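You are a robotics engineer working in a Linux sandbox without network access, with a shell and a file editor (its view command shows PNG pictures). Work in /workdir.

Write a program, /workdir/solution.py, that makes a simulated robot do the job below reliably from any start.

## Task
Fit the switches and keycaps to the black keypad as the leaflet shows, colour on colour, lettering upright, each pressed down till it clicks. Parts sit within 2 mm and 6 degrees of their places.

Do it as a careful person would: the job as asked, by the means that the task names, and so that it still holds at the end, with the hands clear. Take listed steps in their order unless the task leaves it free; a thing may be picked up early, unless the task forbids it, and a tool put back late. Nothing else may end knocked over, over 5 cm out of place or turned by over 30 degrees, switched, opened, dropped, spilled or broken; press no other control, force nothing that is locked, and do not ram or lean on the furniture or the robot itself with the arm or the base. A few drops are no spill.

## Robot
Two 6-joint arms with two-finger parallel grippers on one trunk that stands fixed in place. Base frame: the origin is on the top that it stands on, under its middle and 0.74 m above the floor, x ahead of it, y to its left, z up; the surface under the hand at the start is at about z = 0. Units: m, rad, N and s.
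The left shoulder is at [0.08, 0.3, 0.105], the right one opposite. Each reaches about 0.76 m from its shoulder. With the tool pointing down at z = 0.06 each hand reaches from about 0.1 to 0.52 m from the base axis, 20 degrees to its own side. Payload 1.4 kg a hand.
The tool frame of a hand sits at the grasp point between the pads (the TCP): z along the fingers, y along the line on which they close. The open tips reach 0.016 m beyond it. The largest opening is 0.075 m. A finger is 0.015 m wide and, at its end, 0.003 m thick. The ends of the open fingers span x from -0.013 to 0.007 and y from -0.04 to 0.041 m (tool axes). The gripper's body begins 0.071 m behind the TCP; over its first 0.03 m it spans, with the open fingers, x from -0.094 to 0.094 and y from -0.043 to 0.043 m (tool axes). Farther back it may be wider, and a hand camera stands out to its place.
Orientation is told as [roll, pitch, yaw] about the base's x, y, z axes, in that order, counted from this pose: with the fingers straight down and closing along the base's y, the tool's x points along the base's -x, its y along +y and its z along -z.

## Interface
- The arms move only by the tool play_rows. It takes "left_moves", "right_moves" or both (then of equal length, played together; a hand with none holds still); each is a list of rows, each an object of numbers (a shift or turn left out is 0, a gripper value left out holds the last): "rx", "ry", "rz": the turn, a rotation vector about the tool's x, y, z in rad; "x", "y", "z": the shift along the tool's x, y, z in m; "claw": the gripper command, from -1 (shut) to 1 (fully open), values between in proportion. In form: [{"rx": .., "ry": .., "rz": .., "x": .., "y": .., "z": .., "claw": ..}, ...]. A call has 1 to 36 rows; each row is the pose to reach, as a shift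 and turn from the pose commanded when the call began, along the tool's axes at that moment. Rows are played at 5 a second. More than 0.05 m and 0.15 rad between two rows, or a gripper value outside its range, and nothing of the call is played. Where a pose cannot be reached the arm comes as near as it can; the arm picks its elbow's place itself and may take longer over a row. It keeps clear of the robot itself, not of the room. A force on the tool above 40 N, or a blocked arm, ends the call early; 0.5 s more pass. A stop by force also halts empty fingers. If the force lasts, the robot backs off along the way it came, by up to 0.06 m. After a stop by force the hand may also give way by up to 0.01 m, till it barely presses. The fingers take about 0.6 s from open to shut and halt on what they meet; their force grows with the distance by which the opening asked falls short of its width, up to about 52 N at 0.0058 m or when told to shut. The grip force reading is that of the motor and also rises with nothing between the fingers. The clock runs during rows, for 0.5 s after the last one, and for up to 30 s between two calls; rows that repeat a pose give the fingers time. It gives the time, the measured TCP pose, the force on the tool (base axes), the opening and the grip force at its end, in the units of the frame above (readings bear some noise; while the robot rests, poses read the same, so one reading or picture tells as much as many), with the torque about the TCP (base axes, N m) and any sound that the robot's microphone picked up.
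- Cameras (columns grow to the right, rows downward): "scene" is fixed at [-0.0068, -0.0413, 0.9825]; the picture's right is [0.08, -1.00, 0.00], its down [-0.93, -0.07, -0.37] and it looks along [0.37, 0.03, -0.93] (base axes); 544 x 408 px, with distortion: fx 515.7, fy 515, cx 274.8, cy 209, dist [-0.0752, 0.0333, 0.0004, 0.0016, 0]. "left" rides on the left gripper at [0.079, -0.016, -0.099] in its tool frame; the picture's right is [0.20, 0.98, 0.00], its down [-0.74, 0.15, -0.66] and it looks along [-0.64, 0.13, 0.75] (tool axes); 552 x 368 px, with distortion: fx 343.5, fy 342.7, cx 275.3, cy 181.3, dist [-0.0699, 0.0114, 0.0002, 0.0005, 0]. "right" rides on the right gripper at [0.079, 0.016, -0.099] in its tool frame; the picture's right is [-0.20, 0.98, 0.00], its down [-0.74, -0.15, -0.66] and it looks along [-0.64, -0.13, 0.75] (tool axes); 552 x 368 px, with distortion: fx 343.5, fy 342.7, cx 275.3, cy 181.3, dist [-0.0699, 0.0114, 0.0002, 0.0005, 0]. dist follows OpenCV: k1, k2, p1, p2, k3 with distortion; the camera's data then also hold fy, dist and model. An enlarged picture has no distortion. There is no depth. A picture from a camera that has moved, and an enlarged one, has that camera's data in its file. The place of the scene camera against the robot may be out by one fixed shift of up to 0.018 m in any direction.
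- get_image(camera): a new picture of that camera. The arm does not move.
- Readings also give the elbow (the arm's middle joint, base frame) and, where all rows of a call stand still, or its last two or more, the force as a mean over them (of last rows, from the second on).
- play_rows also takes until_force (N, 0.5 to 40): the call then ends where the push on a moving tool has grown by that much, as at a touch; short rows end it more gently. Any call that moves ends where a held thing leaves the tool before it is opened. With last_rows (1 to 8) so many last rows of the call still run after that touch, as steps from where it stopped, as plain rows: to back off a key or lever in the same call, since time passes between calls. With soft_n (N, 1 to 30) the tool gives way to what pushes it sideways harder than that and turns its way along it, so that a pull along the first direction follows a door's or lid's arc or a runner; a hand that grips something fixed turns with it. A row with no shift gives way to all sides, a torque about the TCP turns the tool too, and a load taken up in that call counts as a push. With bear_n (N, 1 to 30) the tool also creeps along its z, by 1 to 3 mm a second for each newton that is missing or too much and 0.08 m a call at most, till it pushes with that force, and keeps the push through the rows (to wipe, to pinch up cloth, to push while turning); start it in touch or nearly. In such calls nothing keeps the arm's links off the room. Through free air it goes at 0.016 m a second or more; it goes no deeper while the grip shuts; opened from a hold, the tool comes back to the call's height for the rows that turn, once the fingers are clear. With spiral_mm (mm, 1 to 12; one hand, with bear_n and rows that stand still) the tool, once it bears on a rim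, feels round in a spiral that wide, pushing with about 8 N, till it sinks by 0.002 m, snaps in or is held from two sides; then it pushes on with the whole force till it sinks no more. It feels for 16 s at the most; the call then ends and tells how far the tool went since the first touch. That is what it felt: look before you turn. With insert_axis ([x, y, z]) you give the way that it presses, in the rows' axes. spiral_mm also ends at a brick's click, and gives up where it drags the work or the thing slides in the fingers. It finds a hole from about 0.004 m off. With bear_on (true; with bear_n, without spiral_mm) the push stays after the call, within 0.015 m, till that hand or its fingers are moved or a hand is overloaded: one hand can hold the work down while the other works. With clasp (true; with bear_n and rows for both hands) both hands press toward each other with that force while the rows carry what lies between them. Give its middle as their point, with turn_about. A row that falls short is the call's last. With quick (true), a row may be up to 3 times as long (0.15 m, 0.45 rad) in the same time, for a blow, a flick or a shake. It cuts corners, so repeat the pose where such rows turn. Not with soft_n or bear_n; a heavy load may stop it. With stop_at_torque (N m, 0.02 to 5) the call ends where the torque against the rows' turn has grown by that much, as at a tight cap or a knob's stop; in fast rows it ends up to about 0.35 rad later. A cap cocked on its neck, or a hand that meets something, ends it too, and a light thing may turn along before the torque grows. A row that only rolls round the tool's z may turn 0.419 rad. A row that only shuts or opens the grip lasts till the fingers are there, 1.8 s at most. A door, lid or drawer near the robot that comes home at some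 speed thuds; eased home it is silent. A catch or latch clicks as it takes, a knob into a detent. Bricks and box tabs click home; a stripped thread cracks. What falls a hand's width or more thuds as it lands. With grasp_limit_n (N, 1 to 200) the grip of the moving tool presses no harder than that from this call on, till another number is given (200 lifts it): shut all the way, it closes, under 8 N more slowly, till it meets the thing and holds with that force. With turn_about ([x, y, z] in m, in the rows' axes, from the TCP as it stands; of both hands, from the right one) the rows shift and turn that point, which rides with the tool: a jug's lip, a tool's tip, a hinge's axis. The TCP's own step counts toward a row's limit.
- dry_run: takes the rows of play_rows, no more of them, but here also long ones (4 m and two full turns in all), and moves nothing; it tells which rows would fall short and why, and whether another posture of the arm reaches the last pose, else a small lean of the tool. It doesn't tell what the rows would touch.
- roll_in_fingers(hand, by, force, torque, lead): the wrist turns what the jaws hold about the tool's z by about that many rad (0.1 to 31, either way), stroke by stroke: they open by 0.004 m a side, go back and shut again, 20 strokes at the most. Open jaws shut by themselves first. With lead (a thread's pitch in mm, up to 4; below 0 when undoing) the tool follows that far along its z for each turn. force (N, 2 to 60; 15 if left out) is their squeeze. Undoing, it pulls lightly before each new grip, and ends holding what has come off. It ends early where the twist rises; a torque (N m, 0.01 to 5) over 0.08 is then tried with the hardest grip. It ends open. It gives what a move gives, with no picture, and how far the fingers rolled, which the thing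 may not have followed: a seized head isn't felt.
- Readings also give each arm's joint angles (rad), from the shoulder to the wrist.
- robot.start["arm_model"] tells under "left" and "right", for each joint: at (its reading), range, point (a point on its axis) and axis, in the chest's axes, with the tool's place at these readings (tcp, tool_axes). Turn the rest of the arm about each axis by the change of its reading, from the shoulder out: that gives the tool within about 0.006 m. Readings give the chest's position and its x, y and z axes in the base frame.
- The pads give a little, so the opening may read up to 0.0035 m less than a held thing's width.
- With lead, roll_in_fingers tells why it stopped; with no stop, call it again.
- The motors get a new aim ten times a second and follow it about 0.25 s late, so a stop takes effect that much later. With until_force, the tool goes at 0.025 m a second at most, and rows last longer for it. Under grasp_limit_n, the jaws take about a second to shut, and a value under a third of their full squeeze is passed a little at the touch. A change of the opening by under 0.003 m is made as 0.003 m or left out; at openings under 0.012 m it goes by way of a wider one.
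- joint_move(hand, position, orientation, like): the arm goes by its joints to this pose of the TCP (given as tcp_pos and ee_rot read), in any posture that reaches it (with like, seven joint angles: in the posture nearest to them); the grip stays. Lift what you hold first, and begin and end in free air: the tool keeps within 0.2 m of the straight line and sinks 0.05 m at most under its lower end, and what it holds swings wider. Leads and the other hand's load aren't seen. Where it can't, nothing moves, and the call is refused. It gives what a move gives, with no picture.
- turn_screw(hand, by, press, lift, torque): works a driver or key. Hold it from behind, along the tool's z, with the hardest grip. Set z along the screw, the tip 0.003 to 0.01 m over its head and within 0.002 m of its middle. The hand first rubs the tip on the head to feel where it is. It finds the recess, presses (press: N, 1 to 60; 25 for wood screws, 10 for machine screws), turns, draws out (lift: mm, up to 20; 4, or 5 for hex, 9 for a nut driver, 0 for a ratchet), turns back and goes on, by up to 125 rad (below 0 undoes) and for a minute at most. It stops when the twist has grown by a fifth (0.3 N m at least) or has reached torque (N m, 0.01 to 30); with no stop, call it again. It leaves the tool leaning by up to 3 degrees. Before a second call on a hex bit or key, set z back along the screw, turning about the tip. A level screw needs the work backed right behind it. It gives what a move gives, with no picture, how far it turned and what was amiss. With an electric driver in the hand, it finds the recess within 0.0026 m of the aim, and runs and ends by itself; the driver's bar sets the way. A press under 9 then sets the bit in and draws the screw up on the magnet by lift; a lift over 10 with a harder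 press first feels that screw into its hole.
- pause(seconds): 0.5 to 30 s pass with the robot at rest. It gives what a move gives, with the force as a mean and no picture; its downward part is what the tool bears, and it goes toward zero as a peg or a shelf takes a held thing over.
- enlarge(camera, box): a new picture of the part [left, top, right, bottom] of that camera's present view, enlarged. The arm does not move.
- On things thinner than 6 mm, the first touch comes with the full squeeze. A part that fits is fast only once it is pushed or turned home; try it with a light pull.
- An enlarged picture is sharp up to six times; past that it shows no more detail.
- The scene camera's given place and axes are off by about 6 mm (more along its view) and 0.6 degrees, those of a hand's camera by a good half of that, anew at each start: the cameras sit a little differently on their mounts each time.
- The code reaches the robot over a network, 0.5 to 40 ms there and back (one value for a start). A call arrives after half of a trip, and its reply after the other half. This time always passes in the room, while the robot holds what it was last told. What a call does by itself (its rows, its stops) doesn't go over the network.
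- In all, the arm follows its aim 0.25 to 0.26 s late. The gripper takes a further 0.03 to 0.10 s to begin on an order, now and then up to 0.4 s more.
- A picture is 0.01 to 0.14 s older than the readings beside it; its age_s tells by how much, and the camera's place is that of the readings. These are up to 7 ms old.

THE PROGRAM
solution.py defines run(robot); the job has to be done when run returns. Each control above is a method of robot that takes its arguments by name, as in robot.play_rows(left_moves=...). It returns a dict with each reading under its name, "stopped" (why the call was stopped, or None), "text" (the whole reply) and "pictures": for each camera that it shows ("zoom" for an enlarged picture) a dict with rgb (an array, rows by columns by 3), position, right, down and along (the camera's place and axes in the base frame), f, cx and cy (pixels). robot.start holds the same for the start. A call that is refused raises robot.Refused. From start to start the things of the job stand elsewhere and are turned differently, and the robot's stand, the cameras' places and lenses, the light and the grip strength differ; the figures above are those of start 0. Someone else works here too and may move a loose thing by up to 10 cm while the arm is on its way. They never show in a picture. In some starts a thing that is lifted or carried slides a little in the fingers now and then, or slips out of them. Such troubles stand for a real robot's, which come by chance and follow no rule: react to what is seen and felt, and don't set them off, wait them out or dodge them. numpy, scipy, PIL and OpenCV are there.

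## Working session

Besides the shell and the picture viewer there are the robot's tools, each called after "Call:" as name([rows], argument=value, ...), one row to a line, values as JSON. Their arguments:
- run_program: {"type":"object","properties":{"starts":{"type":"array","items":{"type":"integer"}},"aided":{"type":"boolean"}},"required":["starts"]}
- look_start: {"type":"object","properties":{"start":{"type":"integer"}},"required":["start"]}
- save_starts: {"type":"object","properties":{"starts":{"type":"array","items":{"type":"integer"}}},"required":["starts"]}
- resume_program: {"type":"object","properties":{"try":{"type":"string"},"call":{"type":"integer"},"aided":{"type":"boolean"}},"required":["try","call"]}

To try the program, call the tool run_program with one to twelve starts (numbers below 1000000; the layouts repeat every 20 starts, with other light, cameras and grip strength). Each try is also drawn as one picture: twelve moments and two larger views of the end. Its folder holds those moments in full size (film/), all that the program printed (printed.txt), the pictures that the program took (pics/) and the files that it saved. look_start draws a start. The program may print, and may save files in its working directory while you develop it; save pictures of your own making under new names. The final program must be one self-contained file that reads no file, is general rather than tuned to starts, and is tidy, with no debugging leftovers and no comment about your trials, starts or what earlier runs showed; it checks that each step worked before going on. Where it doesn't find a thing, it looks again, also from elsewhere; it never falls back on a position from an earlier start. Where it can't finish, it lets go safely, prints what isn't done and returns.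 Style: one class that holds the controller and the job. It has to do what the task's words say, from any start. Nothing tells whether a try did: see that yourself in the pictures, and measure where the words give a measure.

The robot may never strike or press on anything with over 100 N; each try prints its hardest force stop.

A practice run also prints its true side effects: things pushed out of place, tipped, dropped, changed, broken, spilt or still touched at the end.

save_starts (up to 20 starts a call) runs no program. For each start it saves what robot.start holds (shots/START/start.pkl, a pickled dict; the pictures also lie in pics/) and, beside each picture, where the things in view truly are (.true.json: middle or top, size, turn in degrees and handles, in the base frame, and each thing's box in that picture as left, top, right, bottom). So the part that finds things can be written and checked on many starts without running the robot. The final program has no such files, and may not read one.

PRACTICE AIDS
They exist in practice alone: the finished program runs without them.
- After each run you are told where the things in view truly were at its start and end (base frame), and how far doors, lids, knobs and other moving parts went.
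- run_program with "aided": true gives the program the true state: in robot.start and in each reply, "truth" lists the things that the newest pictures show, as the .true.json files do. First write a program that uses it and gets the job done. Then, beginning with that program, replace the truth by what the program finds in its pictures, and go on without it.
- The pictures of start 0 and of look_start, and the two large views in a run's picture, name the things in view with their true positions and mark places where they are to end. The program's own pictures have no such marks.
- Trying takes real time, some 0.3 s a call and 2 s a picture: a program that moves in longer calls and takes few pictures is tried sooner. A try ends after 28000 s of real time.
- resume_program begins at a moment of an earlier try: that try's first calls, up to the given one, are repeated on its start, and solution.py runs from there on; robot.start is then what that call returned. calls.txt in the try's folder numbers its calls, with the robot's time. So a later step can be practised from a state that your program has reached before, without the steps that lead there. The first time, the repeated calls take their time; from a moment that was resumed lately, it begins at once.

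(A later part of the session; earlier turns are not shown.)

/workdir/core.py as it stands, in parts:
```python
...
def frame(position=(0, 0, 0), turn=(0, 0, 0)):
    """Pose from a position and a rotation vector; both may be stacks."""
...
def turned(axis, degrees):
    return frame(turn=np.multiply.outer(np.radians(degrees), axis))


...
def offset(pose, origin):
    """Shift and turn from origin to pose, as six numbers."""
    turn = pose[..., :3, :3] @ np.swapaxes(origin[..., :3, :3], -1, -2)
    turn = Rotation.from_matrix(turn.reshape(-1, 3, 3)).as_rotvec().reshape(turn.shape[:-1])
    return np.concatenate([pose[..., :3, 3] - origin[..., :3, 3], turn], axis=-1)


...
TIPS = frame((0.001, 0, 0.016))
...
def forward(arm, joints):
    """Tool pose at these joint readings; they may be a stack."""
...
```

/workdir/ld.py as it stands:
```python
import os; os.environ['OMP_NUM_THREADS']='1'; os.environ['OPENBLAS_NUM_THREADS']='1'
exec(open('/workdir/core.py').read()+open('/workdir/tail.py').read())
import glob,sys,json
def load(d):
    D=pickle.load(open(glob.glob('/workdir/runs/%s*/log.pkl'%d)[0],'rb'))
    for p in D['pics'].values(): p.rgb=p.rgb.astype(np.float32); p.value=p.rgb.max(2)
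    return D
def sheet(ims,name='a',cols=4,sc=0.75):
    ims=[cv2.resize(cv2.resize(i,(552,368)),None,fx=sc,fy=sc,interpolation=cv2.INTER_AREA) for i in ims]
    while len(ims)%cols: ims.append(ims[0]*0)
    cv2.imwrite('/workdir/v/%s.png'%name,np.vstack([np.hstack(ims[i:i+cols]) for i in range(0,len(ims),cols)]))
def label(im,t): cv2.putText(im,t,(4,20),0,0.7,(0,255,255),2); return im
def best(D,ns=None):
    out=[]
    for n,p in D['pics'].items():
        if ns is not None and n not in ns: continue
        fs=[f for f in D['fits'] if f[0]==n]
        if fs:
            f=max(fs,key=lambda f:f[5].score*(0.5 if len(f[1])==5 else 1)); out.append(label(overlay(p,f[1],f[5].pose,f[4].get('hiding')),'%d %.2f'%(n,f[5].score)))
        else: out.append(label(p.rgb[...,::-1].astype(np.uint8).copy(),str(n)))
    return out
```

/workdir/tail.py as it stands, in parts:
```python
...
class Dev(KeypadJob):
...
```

```bash
cd /workdir
cat > kc2.py <<'E'
exec(open('ld.py').read())
def links(arm,q):
    L=frame(arm.points,(q-arm.home)[...,None]*arm.axes)@frame(-arm.points); T=[np.broadcast_to(np.eye(4),L[:,0].shape)]
    for k in range(6): T.append(T[-1]@L[:,k])
    return T
def grav(arm,q):
    T=links(arm,q); P=[(T[k]@np.r_[arm.points[k],1])[:,:3] for k in range(6)]; A=[T[k][:,:3,:3]@arm.axes[k] for k in range(6)]
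    tool=T[6]@arm.tool; ms=[(1,1.4,(P[1]+P[2])/2),(2,1.0,(P[2]+P[3])/2),(3,0.4,(P[3]+P[4])/2),(4,0.4,P[5]),(5,0.6,(tool@[-0.04,0,-0.08,1])[:,:3])]
    return np.array([sum(m*9.81*(A[j]*np.cross(c-P[j],-Z)).sum(1) for k,m,c in ms if k>=j) for j in range(6)]).T
for d,kp in(('015_start5',(0.345,-0.13)),('015_start7',(0.345,-0.08))):
    D=load(d); job=Dev.__new__(Dev); vars(job).update(D['state']); V=job.views[1:]; ex=np.array(job.extra)
    for arm in job.arms:
        k=[i for i,v in enumerate(V) if v[0] is arm]; q=np.array([V[i][1] for i in k]); S=np.array([V[i][2] for i in k]); g=grav(arm,q); e=np.tanh(ex[k]/0.004)
        K=frame((*kp,0.024))@turned(Z,-90); dist=norm((inv(arm.camera)@S)[:,:3,3],axis=1)
        def res(x,on):
            m=lambda n,a,b:x[a:b]*(n in on)
            qq=q+x[:6]+m('sag',12,18)*g+m('gsign',18,24)*np.tanh(g/0.1)+m('dir',24,30)*e+m('gain',30,36)*(q-q.mean(0))
            C=inv(arm.camera)@S; C[:,:3,3]*=1+m('scale',36,37)
            E=offset(frame(m('base',37,40),m('base',40,43))@forward(arm,qq)@TIPS@frame(x[6:9],x[9:12])@arm.camera@C,K)
            return np.r_[(E/np.repeat([.0005,.004],3)).ravel(),x[:6]/.04,x[6:9]/.003,x[9:12]/.01,x[12:18]/.01,x[18:30]/.005,x[30:]/.01]
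        print(d,arm.side,len(q),'grav range',g.min(0),g.max(0))
        for on in([],['sag'],['gsign'],['dir'],['gain'],['scale'],['base'],['sag','gsign'],['sag','gsign','dir'],['sag','gsign','dir','gain','scale','base']):
            r=least_squares(res,np.zeros(43),args=(on,),x_scale=.01,max_nfev=10); E=r.fun[:6*len(q)].reshape(-1,6)*np.repeat([.5,.229],3)
            sl=dict(sag=slice(12,18),gsign=slice(18,24),dir=slice(24,30),gain=slice(30,36),scale=slice(36,37),base=slice(37,43))
            print('  %-22s'%'+'.join(o[:3] for o in on),np.sqrt((E**2).mean(0)),*([(r.x[sl[o]]*1e3).round(1) for o in on] if len(on)<4 else []))
E
python3 kc2.py
```

```text
015_start5 right 22 grav range [ 0.    2.29  4.3  -0.28 -0.3  -0.  ] [0.   8.9  5.41 0.81 0.32 0.  ]
                         [1.1  1.02 0.69 0.23 0.36 0.22]
  sag                    [0.72 0.76 0.52 0.26 0.36 0.22] [ 0.  -0.4  2.9  8.9 -3.9 -0. ]
  gsi                    [0.64 0.8  0.67 0.27 0.35 0.22] [ 0.   0.1  0.   4.5 -2.1 -0.1]
  dir                    [0.9  0.77 0.57 0.21 0.33 0.12] [-3.3 -1.6  0.  -1.3 -1.9 -2.9]
  gai                    [0.69 0.86 0.55 0.21 0.37 0.2 ] [-5.8 -2.6  7.6 -4.3  0.2 -0.2]
  sca                    [1.12 0.99 0.66 0.24 0.36 0.22] [5.2]
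  bas                    [0.68 0.73 0.61 0.2  0.34 0.2 ] [ 2.   4.8 -5.8  0.4 -4.5  1.3]
  sag+gsi                [0.62 0.75 0.51 0.28 0.35 0.22] [-0.  -0.6  2.1  3.7 -4.4 -0. ] [-0.   0.1 -0.2  2.7 -0.5 -0.1]
  sag+gsi+dir            [0.4  0.43 0.38 0.25 0.3  0.13] [  0.   -0.5   1.2   2.7 -10.1  -0. ] [-0.   0.2 -0.2  3.4  1.7 -0.1] [-3.4 -1.  -0.2 -1.8 -2.6 -2.1]
  sag+gsi+dir+gai+sca+bas [0.3  0.33 0.24 0.14 0.26 0.09]
015_start5 left 24 grav range [ 0.    6.2   4.82  0.21 -0.32 -0.  ] [ 0.   11.1   5.49  0.8   0.34  0.  ]
                         [1.52 1.1  1.36 0.47 0.63 0.46]
  sag                    [1.4  1.07 1.17 0.48 0.62 0.46] [ 0.   1.5  3.7 -6.1 18.7  0. ]
  gsi                    [1.43 1.08 1.38 0.48 0.62 0.45] [ 0.  -0.   0.5  1.3  3.6  0. ]
  dir                    [1.03 0.82 1.36 0.47 0.61 0.4 ] [-3.4 -1.6 -0.7 -0.9 -1.6 -3.8]
  gai                    [1.31 1.15 1.17 0.46 0.59 0.48] [15.5 14.4  6.7  4.  -5.  -0.4]
  sca                    [1.45 1.22 1.2  0.47 0.61 0.46] [-14.1]
  bas                    [1.01 1.   0.46 0.17 0.15 0.15] [ -8.7  -0.1  -7.6  10.  -21.4   2.4]
  sag+gsi                [1.42 1.06 1.17 0.47 0.62 0.46] [ 0.   1.5  3.6 -4.7 11.4  0. ] [-0.  -0.4  0.3  1.9  2.2  0.1]
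  sag+gsi+dir            [0.93 0.72 1.1  0.46 0.58 0.41] [-0.   1.8  2.8 -6.   1.1  0. ] [ 0.  -0.4  0.4  1.7  4.8  0. ] [-3.  -2.1 -1.  -1.1 -0.1 -3.4]
  sag+gsi+dir+gai+sca+bas [0.43 0.44 0.23 0.13 0.11 0.08]
015_start7 right 19 grav range [ 0.    1.2   4.57 -0.13 -0.33 -0.  ] [0.   9.22 5.41 0.74 0.35 0.  ]
                         [1.   1.31 0.93 0.43 0.48 0.41]
  sag                    [0.89 1.22 0.93 0.42 0.42 0.4 ] [ 0.   1.4  7.5  2.3 -3.5  0.1]
  gsi                    [0.66 1.21 0.97 0.44 0.43 0.41] [ 0.   0.   0.3  5.3 -1.4  0.1]
  dir                    [0.93 0.82 0.71 0.34 0.47 0.18] [-3.4 -1.8 -1.  -3.4 -2.6 -4.4]
  gai                    [1.06 1.11 0.9  0.36 0.46 0.38] [ -5.2  -1.1  -7.9 -16.8  -0.1  -0.4]
  sca                    [0.99 1.28 0.96 0.42 0.48 0.41] [3.3]
  bas                    [0.97 1.15 0.83 0.25 0.37 0.39] [  2.1  -1.7  -4.2  -8.3 -13.7   0.8]
  sag+gsi                [0.58 1.21 0.9  0.4  0.41 0.4 ] [-0.   1.2  7.3 -7.6 -1.7  0. ] [ 0.  -0.1 -0.2  6.8 -0.2  0.1]
  sag+gsi+dir            [0.54 0.82 0.65 0.35 0.42 0.18] [-0.   1.2  3.8  0.3 -4.4  0.1] [ 0.  -0.1 -0.   4.4  1.1  0.1] [-3.3 -2.1 -0.8 -2.6 -2.5 -4.6]
  sag+gsi+dir+gai+sca+bas [0.48 0.78 0.27 0.22 0.29 0.17]
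015_start7 left 16 grav range [ 0.    5.05  4.84  0.14 -0.34 -0.  ] [0.   9.97 5.5  0.8  0.22 0.  ]
                         [1.01 1.16 0.88 0.35 0.32 0.33]
  sag                    [1.01 1.14 0.87 0.28 0.36 0.33] [ 0.   0.7  2.8 -0.6  9.8  0. ]
  gsi                    [0.97 1.11 0.91 0.31 0.34 0.32] [-0.   0.1  0.3 -0.4  2.9  0. ]
  dir                    [0.68 0.59 0.83 0.26 0.3  0.19] [-4.6 -1.  -1.8 -1.9 -5.  -5.1]
  gai                    [0.99 1.13 0.88 0.28 0.33 0.32] [ -0.3   0.6  -5.  -12.3 -10.2  -0.6]
  sca                    [1.03 1.14 0.87 0.35 0.32 0.33] [-4.4]
  bas                    [0.89 1.09 0.61 0.18 0.2  0.27] [ 7.7  9.4 -2.2 24.  -7.3 -2. ]
  sag+gsi                [0.91 1.09 0.9  0.29 0.36 0.32] [ 0.   0.8  2.6  3.2 -7.3  0. ] [-0.  -0.   0.1 -1.4  5.6  0. ]
  sag+gsi+dir            [0.63 0.59 0.82 0.24 0.31 0.19] [-0.   0.6  0.5  2.7 -8.8  0. ] [-0.   0.   0.3 -0.1  2.8  0. ] [-4.3 -1.4 -2.1 -1.9 -4.9 -5. ]
  sag+gsi+dir+gai+sca+bas [0.59 0.55 0.48 0.11 0.12 0.15]
```

```bash
cd /workdir && ls && wc -l core.py tail.py && sed -n 1,420p core.py
```

```text
core.py
d2.py
dims.py
e1.py
e2.py
e3.py
e4.py
e5.py
e6.py
e7.py
fing.py
grid.py
hue.py
kc2.py
kcal.py
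kp.py
kviews.pkl
ld.py
lib0.py
mont.py
pics
reach.py
rect.py
runs
shots
solution.py
start0
tail.py
tm.npy
tmpl.py
v
vis0.py
 1024 core.py
   38 tail.py
 1062 total
"""Fits the key switches and keycaps to the sampler keypad.

Everything is measured with the hand cameras, by fitting the contours of small solid models to
enlarged pictures. The fingers show where each camera sits, and views of the keypad give the
errors of the joint readings. A part that cannot go to its socket in one grip is put down in a
better pose and gripped anew. It is then lined up over its socket, pressed till it clicks and
checked in a picture.

Lengths are in metres, except in the outlines of shapes, which are in millimetres. The hand
frame has the tool's axes and lies midway between the ends of the fingertips.
"""
from itertools import permutations
from types import SimpleNamespace as Record

import cv2
import numpy as np
from numpy.linalg import inv, norm
from scipy.ndimage import gaussian_filter1d, map_coordinates, maximum_filter1d
from scipy.optimize import least_squares
from scipy.spatial import ConvexHull
from scipy.spatial.transform import Rotation

MM = 0.001
X, Y, Z = np.eye(3)
DOWN = np.diag([-1.0, 1.0, -1.0, 1.0])


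# ---------------------------------------------------------------- poses

def frame(position=(0, 0, 0), turn=(0, 0, 0)):
    """Pose from a position and a rotation vector; both may be stacks."""
    position, turn = np.broadcast_arrays(np.asarray(position, float), np.asarray(turn, float))
    angle = norm(turn, axis=-1)[..., None, None] / np.pi
    skew = np.cross(np.eye(3), turn[..., None, :])
    pose = np.zeros(position.shape[:-1] + (4, 4))
    pose[..., :3, :3] = np.eye(3) + np.sinc(angle) * skew + np.sinc(angle / 2) ** 2 / 2 * skew @ skew
    pose[..., :3, 3], pose[..., 3, 3] = position, 1
    return pose


def turned(axis, degrees):
    return frame(turn=np.multiply.outer(np.radians(degrees), axis))


def raised(pose, height):
    return frame(np.multiply.outer(height, Z)) @ pose


def product(*stacks):
    """All products of one pose from each stack."""
    result = np.eye(4)[None]
    for stack in stacks:
        result = (result[:, None] @ np.reshape(stack, (1, -1, 4, 4))).reshape(-1, 4, 4)
    return result


def apply(pose, points):
    return np.asarray(points) @ pose[:3, :3].T + pose[:3, 3]


def offset(pose, origin):
    """Shift and turn from origin to pose, as six numbers."""
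    turn = pose[..., :3, :3] @ np.swapaxes(origin[..., :3, :3], -1, -2)
    turn = Rotation.from_matrix(turn.reshape(-1, 3, 3)).as_rotvec().reshape(turn.shape[:-1])
    return np.concatenate([pose[..., :3, 3] - origin[..., :3, 3], turn], axis=-1)


def nudged(pose, step):
    return frame(pose[:3, 3] + step[:3], step[3:]) @ frame(-pose[:3, 3]) @ pose


def tilt(pose):
    """Degrees between the pose's z and the vertical."""
    return np.degrees(np.arccos(np.clip(pose[..., 2, 2], -1, 1)))


# ---------------------------------------------------------------- shapes: lists of convex solids

COLOURED, DARK, LIGHT, HIDING = 1, 2, 3, 4


def solid(tone, *rings):
    points = np.vstack(rings) * MM
    hull = ConvexHull(points)
    faces = hull.equations
    edges = [(*np.delete(hull.simplices[f], k), f, g) for f in range(len(faces))
             for k, g in enumerate(hull.neighbors[f]) if g > f and faces[f, :3] @ faces[g, :3] < 0.99999]
    return Record(tone=tone, points=points, faces=faces, edges=np.array(edges),
                  planes=np.unique(faces.round(7), axis=0))


def box(tone, xs, ys, zs):
    return solid(tone, [(x, y, z) for x in xs for y in ys for z in zs])


def square(width, z, radius=0.0):
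    """Corner points of a level square with rounded corners."""
    arc = np.exp(1j * np.linspace(0, np.pi / 2, 4 if radius else 1))
    points = np.outer(1j ** np.arange(4), (width / 2 - radius) * (1 + 1j) + radius * arc).ravel()
    return np.c_[points.real, points.imag, np.full(len(points), z)]


def circle(radius, z, x=0.0):
    points = x + radius * np.exp(2j * np.pi * np.arange(16) / 16)
    return np.c_[points.real, points.imag, np.full(16, z)]


def strokes(tone, z, *rectangles):
    """Print on a level face, as rectangles (x0, x1, y0, y1)."""
    return [box(tone, r[:2], r[2:], (z, z + 0.02)) for r in rectangles]


def moved(shape, pose, tone=None):
    back = inv(pose)
    return [Record(tone=tone or s.tone, points=apply(pose, s.points), faces=s.faces @ back,
                   edges=s.edges, planes=s.planes @ back) for s in shape]


def corners(shape):
    return np.vstack([s.points for s in shape])


def wire(shape, spacing):
    """Points along all edges of a shape."""
    points = np.vstack([np.linspace(a, b, int(norm(b - a) / spacing) + 2)
                        for s in shape for a, b in s.points[s.edges[:, :2]]])
    return points[np.unique(np.round(points / (0.6 * spacing)), axis=0, return_index=True)[1]]


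def fingers(opening):
    return [s for side in (1, -1) for s in moved(FINGER, np.diag([1, side, 1, 1]) @ frame(Y * opening / 2))]


# The parts in the leaflet's order, with their hues in degrees.
HUES = {'red': 2, 'yellow': 46, 'green': 134, 'blue': 218, 'orange': 23}

# A switch has its origin under its flange, a cap in the middle of its lower rim.
SWITCH = [solid(DARK, circle(1.19, -8.35), circle(1.82, -7.5), circle(1.82, -5.48)),
          solid(DARK, square(12.19, -5.48), square(13.6, -4.25), square(13.6, 0)),
          solid(COLOURED, square(15.6, 0), square(15.6, 1.03)),
          solid(COLOURED, square(13.96, 1.03, 0.82), square(13.33, 6.32, 0.82)),
          solid(COLOURED, square(5.7, 6.32), square(5.7, 9.3)),
          box(COLOURED, (-2, 2), (-0.44, 0.44), (9.3, 13.22)),
          box(COLOURED, (-0.44, 0.44), (-2, 2), (9.3, 13.22))]
CAP_TOP = 11.3
CAP = [solid(COLOURED, square(18, 0, 0.8), square(15.5, CAP_TOP, 2))]
LETTER = strokes(DARK, CAP_TOP, (-4.2, -2.95, -2.9, 2.85), (-2.95, 0, 1.9, 2.85), (-2.95, -0.1, -0.8, 0.15))

# The keypad has its origin in the middle of its plate, with x along the sockets toward the knob.
SOCKETS = np.array([-52.0, -32.0, -12.0, 8.0, 28.0])
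STRIPE_Y = -17.02
CASE_HEIGHT = 18 * MM
KEYPAD = [box(DARK, (-72, 72), (-32, 32), (-18, 0)), solid(DARK, circle(9, 0, 56), circle(9, 13, 56))]
PRINT = strokes(
    LIGHT, 0,
    *[(x - 6.1, x + 6.3, STRIPE_Y - 1.6, STRIPE_Y + 1.6) for x in SOCKETS],
    *[stroke for x in SOCKETS - 4.41 for stroke in
      ((x, x + 1.42, -26.9, -21.03), (x + 1.42, x + 4.2, -22.07, -21.03), (x + 1.42, x + 4.1, -24.78, -23.73))],
    *[(x - 0.4, x + 0.4, 19.9, 24.25) for x in (-56.3, -53.3, -40.7, -30, -13.5, -10.9, -3.9, -1.1, 15.7, 19.8, 23.2)],
    (-12.5, -9.2, 23.42, 24.25), (20.2, 22.2, 19.9, 20.72), (23.6, 26, 23.45, 24.25), (23.6, 26, 19.9, 20.72))
# The room that the leaflet takes up as it leans back behind the keypad.
LEAFLET = [box(DARK, (-225, 225), (180 + 0.57 * z, 400), (-24, z - 14)) for z in range(0, 280, 10)]
NEST = [solid(DARK, square(22, 0, 2), square(22, 9, 2))]

# One finger (y outward from its pad), the rest of the gripper, and the camera in its own frame.
KNUCKLE = [(4.85, 7.73, -27.2), (4.88, 0.64, -24), (-24.9, 0.4, -19.6), (-26, 8, -24)]
ROOT = [(4.89, 15.4, -45.75), (4.44, 1.73, -42.7), (-41.9, 1.8, -40.1), (-39.6, 14.4, -39)]
FINGER = [solid(DARK, [(4.48, 0, -0.37), (-6.27, 0, -0.17), (5.38, 1.97, -0.51), (4.7, 3.1, -0.6),
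                       (-4.5, 2.9, -1), (4.76, 0, -12.7)], KNUCKLE),
          solid(DARK, KNUCKLE, ROOT),
          solid(HIDING, ROOT, [(x, y, -66) for x in (-92, 6) for y in (2, 28)])]
BODY = [box(HIDING, (-95, 6), (-43, 43), (-100, -70)), box(HIDING, (-76, -12), (-32, 32), (-210, -100))]
CAMERA = [box(HIDING, (-14, 14), (-14, 14), (-22, 6))]
FINGER_WIRE = np.vstack([wire(FINGER[:1], 3.5 * MM), wire(FINGER[1:], 10 * MM)])
BODY_WIRE = np.vstack([wire(BODY[:1], 25 * MM), corners(BODY[1:])])
TIPS = frame((0.001, 0, 0.016))


def grips(centre):
    """Hand poses in a part's frame, leaning about the line of closing, and what each costs."""
    depths = np.array([2, 0, -2, -3.5]) * MM
    poses = product(frame(Z * centre), turned(Z, [0, 90, 180, 270]), turned(Y, np.arange(-180, 180, 5)),
                    DOWN, frame(np.outer(depths, Z)))
    return Record(poses=poses, costs=np.resize([0, 0.3, 0.6, 1.2], len(poses)))


# rests: tilts at which a part lies still; perches: those in which it is put down for a new grip;
# seat: height of its origin over the plate when home; entry: that height as it first touches.
KINDS = {
    'switch': Record(shape=SWITCH, grips=grips(0.5 * MM), width=(13.3 * MM, 15.6 * MM),
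                     rests=(102, 77, 30, 0, 137, 180), perches=(102, 30), seat=0.0, entry=5.5 * MM),
    'cap': Record(shape=CAP, grips=grips(6 * MM), width=(15.5 * MM, 18 * MM),
                  rests=(0, 96, 180), perches=(0, 96), seat=6.5 * MM, entry=13.3 * MM)}


# ---------------------------------------------------------------- pictures

def camera_pose(data):
    return frame(data['position'], Rotation.from_matrix(np.c_[data['right'], data['down'], data['along']]).as_rotvec())


def project(picture, pose, points):
    local = apply(inv(picture.pose) @ pose, points)
    return local[..., :2] / np.maximum(local[..., 2:], MM) * picture.f + picture.centre


def rays(picture, pixels):
    """Lines of sight in the base frame, scaled to unit depth."""
    flat = (np.asarray(pixels) - picture.centre) / picture.f
    return np.concatenate([flat, np.ones_like(flat[..., :1])], axis=-1) @ picture.pose[:3, :3].T


def sample(image, pixels):
    return map_coordinates(image, [pixels[..., 1], pixels[..., 0]], order=1, mode='nearest')


def chroma(picture, colour):
    """How much of the colour each pixel holds; greys give zero."""
    axis = cv2.cvtColor(np.float32([[[HUES[colour], 1, 1]]]), cv2.COLOR_HSV2RGB)[0, 0]
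    axis -= axis.mean()
    return picture.rgb @ (axis / norm(axis))


def paint(picture, shape, pose, step=1):
    """The shape's tones as the picture would show them, at every step-th pixel."""
    canvas = np.zeros(picture.value[::step, ::step].shape, np.uint8)
    eye = apply(inv(pose), picture.pose[:3, 3])
    for body in sorted(shape, key=lambda s: -abs(s.points[:, 2].mean() - eye[2])):
        pixels = np.clip(project(picture, pose, body.points) / step, -9999, 9999)
        cv2.fillConvexPoly(canvas, cv2.convexHull((pixels * 16).astype(np.int32)), body.tone, shift=4)
    return canvas


def colour_mask(picture, colour):
    hue, saturation, value = np.moveaxis(cv2.cvtColor(picture.rgb, cv2.COLOR_RGB2HSV), -1, 0)
    gaps = {name: abs((hue - centre + 180) % 360 - 180) for name, centre in HUES.items()}
    nearest = gaps[colour] <= np.minimum(np.min(list(gaps.values()), axis=0), 28)
    return nearest & (saturation > 0.33) & (saturation * value > 20)


def blobs(picture, mask, height):
    """Patches of the mask that are wholly in view, with their place and size at that height."""
    hidden = np.pad(paint(picture, picture.hand, np.eye(4))[1:-1, 1:-1], 1, constant_values=1)
    hidden = cv2.dilate(hidden, np.ones((5, 5), np.uint8)) > 0
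    count, labels, stats, centres = cv2.connectedComponentsWithStats(mask.astype(np.uint8))
    cut = np.bincount(labels[hidden], minlength=count) > 0
    found = []
    for label in np.flatnonzero(stats[1:, 4] >= 10) + 1:
        ray = rays(picture, centres[label])
        depth = (height - picture.pose[2, 3]) / min(ray[2], -0.01)
        found.append(Record(place=picture.pose[:3, 3] + depth * ray, pixel=centres[label], cut=cut[label],
                            area=stats[label, 4] * (depth / picture.f / MM) ** 2 / norm(ray), mask=labels == label))
    return found


def first_hit(shape, eye, directions):
    """Index of the solid that each line of sight meets first, or -1."""
    nearest, index = np.full(len(directions), np.inf), np.full(len(directions), -1)
    for k, body in enumerate(shape):
        slope = body.planes[:, :3] @ directions.T
        reach = -(body.planes @ np.r_[eye, 1])[:, None] / np.where(slope == 0, 1e-12, slope)
        enter, leave = np.where(slope < 0, reach, 0).max(0), np.where(slope < 0, np.inf, reach).min(0)
        hit = (enter < leave) & (enter < nearest)
        nearest[hit], index[hit] = enter[hit], k
    return index


def contour(picture, shape, pose, hiding):
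    """Points on the shape's visible borders, their normals in the picture and the tones either side."""
    eye = apply(inv(pose), picture.pose[:3, 3])
    points, normals, owners = [], [], []
    for k, body in enumerate(shape):
        facing = (body.faces @ np.r_[eye, 1] > 0)[body.edges[:, 2:]]
        ends = body.points[body.edges[facing[:, 0] != facing[:, 1], :2]]
        pixels = project(picture, pose, ends)
        for (a, b), (p, q) in zip(ends, pixels):
            count = min(int(norm(q - p) / 3), 150)
            normal = (q - p)[::-1] * (1, -1) / (norm(q - p) + 1e-9)
            points.append(a + np.outer(np.arange(count) + 0.5, b - a) / max(count, 1))
            normals += [normal * np.sign(normal @ (p - pixels.mean((0, 1))))] * count
            owners += [k] * count
    points, normals = np.vstack(points), np.reshape(normals, (-1, 2))
    pixels = project(picture, pose, points)
    scene = shape + moved(hiding, inv(pose), HIDING)
    probes = pixels + np.multiply.outer([-0.1, 0.1, -1.2, 2], normals)
    hits = first_hit(scene, eye, rays(picture, probes.reshape(-1, 2)) @ pose[:3, :3]).reshape(4, -1)
    inner, outer, deep, far = np.array([s.tone for s in scene] + [0])[hits]
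    keep = (hits[0] == owners) & (inner != outer) & (inner == deep) & (outer == far) & (inner != HIDING)
    keep &= (outer != HIDING) | (inner == COLOURED)
    keep &= ((pixels > 4) & (pixels < np.array(picture.value.shape[::-1]) - 5)).all(1)
    return points[keep], normals[keep], inner[keep], outer[keep]


def fit(picture, shape, pose, colour=None, search=0.0, hiding=None, firmness=15.0):
    """Moves the shape till its borders lie on the picture's edges.

    It is first shifted across the view by up to `search`. `firmness` holds its turn near the given
    one. The score is the share of its borders that ends up on an edge.
    """
    hiding = picture.hand if hiding is None else hiding
    images = picture.value, chroma(picture, colour) if colour else picture.value
    camera, start = picture.pose, pose
    scale = picture.f / apply(inv(camera), pose[:3, 3])[2]
    for radius in [0] * (search > 0) + [r for r in (18, 12, 8) if r < 1.6 * MM * scale] + [5, 3, 2, 2]:
        points, normals, inner, outer = contour(picture, shape, pose, hiding)
        if len(points) < 25:
            return Record(pose=start, score=0.0)
        tinted = (inner == COLOURED) | (outer == COLOURED)
        sign = np.where((inner == COLOURED) | (inner == LIGHT), 1, -1)
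        pixels = project(picture, pose, points)

        def brightness(at):
            return sign * np.where(tinted, sample(images[1], at), sample(images[0], at))

        if radius == 0:
            grid = np.linspace(-1, 1, 31) * search * scale
            shifts = np.stack(np.meshgrid(grid, grid), -1).reshape(-1, 1, 2)
            probe = normals * max(1.5, grid[1] - grid[0])
            contrast = np.tanh((brightness(pixels + shifts - probe) - brightness(pixels + shifts + probe)) / 25)
            shift = shifts[contrast.mean(1).argmax(), 0] / scale
            pose = frame(camera[:3, :2] @ shift) @ pose
            continue
        steps = np.arange(-radius - 3, radius + 3.1, 0.5)
        line = pixels + np.multiply.outer(steps, normals)
        profile = sum(brightness(line + k * normals[:, ::-1] * (1, -1)) for k in (-1, 0, 1)) / 3
        slope = -2 * gaussian_filter1d(profile, 1.6, axis=0, order=1)
        peak = (slope * np.exp(-0.5 * (steps[:, None] / (radius + 0.5)) ** 2))[5:-5].argmax(0) + 5
        before, top, after = (slope[peak + k, np.arange(len(peak))] for k in (-1, 0, 1))
        fine = np.clip((before - after) / np.minimum(before - 2 * top + after, -1e-6), -2, 2) / 4
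        edges = pixels + (steps[peak] + fine)[:, None] * normals
        for _ in range(4):
            local = apply(inv(camera) @ pose, points)
            miss = ((edges - project(picture, pose, points)) * normals).sum(1)
            weight = (top > 2) / (1 + (miss / max(0.5, radius / 4)) ** 2) / radius
            pull = np.c_[normals, -(normals * local[:, :2]).sum(1) / local[:, 2]] * picture.f / local[:, 2:]
            pull = pull @ camera[:3, :3].T
            rows = np.c_[pull, np.cross(points @ pose[:3, :3].T, pull)]
            prior = np.repeat([100.0, firmness], 3) ** 2
            pose = nudged(pose, np.linalg.solve(rows.T * weight @ rows + np.diag(prior),
                                                rows.T * weight @ miss + prior * offset(start, pose)))
    return Record(pose=pose, score=np.mean((top > 2) & (abs(miss) < 1.2)))


def likeness(picture, shape, pose, seen, step=4):
    """Overlap between the painted shape and the tones seen."""
    drawn = paint(picture, shape, pose, step)
    return np.sum((drawn == seen) & (drawn > 0)) / max(np.sum((drawn > 0) | (seen == COLOURED)), 1)


def recognise(picture, blob, kind, colour):
    """Pose of a part of that kind that best explains the coloured blob."""
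    shape = KINDS[kind].shape
    seen = np.where(picture.value < 0.45 * np.median(picture.value), DARK, 0).astype(np.uint8)
    outlines = cv2.findContours(blob.mask.astype(np.uint8), cv2.RETR_EXTERNAL, cv2.CHAIN_APPROX_NONE)[0]
    seen = cv2.drawContours(seen, outlines, -1, COLOURED, cv2.FILLED)[::4, ::4]
    patch, eye = np.argwhere(seen == COLOURED)[:, ::-1] * 4, picture.pose[:3, 3]
    guesses = []
    for rest in KINDS[kind].rests:
        for pose in frame(blob.place) @ turned(Z, np.arange(0, 360 if rest % 180 else 90, 12)) @ turned(Y, rest):
            for _ in range(2):
                drawn = np.argwhere(paint(picture, shape, pose, 4) == COLOURED)[:, ::-1] * 4
                if min(len(drawn), len(patch)) > 3:
                    origin, growth = project(picture, pose, np.zeros(3)), np.sqrt(len(patch) / len(drawn))
                    ray = rays(picture, patch.mean(0) + (origin - drawn.mean(0)) * growth)
                    pose[:3, 3] = eye + ray / norm(ray) * norm(pose[:3, 3] - eye) / growth
            guesses.append((likeness(picture, shape, pose, seen), pose))
    results = [fit(picture, shape, pose, colour) for _, pose in sorted(guesses, key=lambda g: -g[0])[:4]]
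    for result in results:
        result.kind = kind
        result.score *= likeness(picture, shape, result.pose, seen)
    return max(results, key=lambda result: result.score)


def read_letter(picture, pose, colour):
    """The cap's pose turned so that its lettering is upright, or None if no F is to be seen."""
    across, up = np.meshgrid(np.arange(-5, 0.4, 0.2), np.arange(-3.6, 3.7, 0.2))
    points = np.c_[across.ravel(), up.ravel(), np.full(up.size, CAP_TOP + 0.01)] * MM
    ink = np.any([(points @ s.planes[:, :3].T + s.planes[:, 3] < 0).all(1) for s in LETTER], axis=0)
    poses, image = pose @ turned(Z, [0, 90, 180, 270]), -chroma(picture, colour)
    matches = [np.corrcoef(sample(image, project(picture, p, points)), ink)[0, 1] for p in poses]
    second, best = np.sort(np.nan_to_num(matches))[-2:]
    return poses[np.argmax(matches)] if best > 0.5 and best > second + 0.12 else None


def find_keypad(picture, height):
    """Pose of the keypad and the colours of its sockets, from the row of five stripes."""
    marks = [(colour, blob.place) for colour in HUES
             for blob in blobs(picture, colour_mask(picture, colour), height) if 6 < blob.area < 70]
    places, best = np.array([place for _, place in marks]), Record(score=0.0)
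    span = (SOCKETS[-1] - SOCKETS[0]) * MM
    for first, last in permutations(places, 2):
        stretch = norm(last - first) / span
        gaps = norm(np.linspace(first, last, 5)[:, None] - places, axis=2)
        colours = [marks[k][0] for k in gaps.argmin(1)]
        if abs(stretch - 1) > 0.2 or gaps.min(1).max() > 3.5 * MM or len(set(colours)) < 5:
            continue
        eye, heading = picture.pose[:3, 3], np.arctan2(*(last - first)[1::-1])
        row = frame(eye + ((first + last) / 2 - eye) / stretch, heading * Z)
        for pose in row @ turned(X, [-5, 0, 5]) @ frame(np.array([-SOCKETS[2], -STRIPE_Y, 0]) * MM):
            result = fit(picture, PRINT, fit(picture, PRINT[:5], pose, firmness=60).pose)
            if result.score > best.score:
                best, result.colours = result, colours
    return best


# ---------------------------------------------------------------- kinematics

JOINTS = [0, 1, 3, 4, 5, 6]                        # the third of the seven readings is fixed
STIFFNESS = np.array([100, 110, 95, 10, 10, 10])   # N m / rad


def forward(arm, joints):
    """Tool pose at these joint readings; they may be a stack."""
    turns = (joints - arm.home)[..., None] * arm.axes
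    links = frame(arm.points, turns) @ frame(-arm.points)
    pose = arm.tool
    for k in range(5, -1, -1):
        pose = links[..., k, :, :] @ pose
    return pose
```

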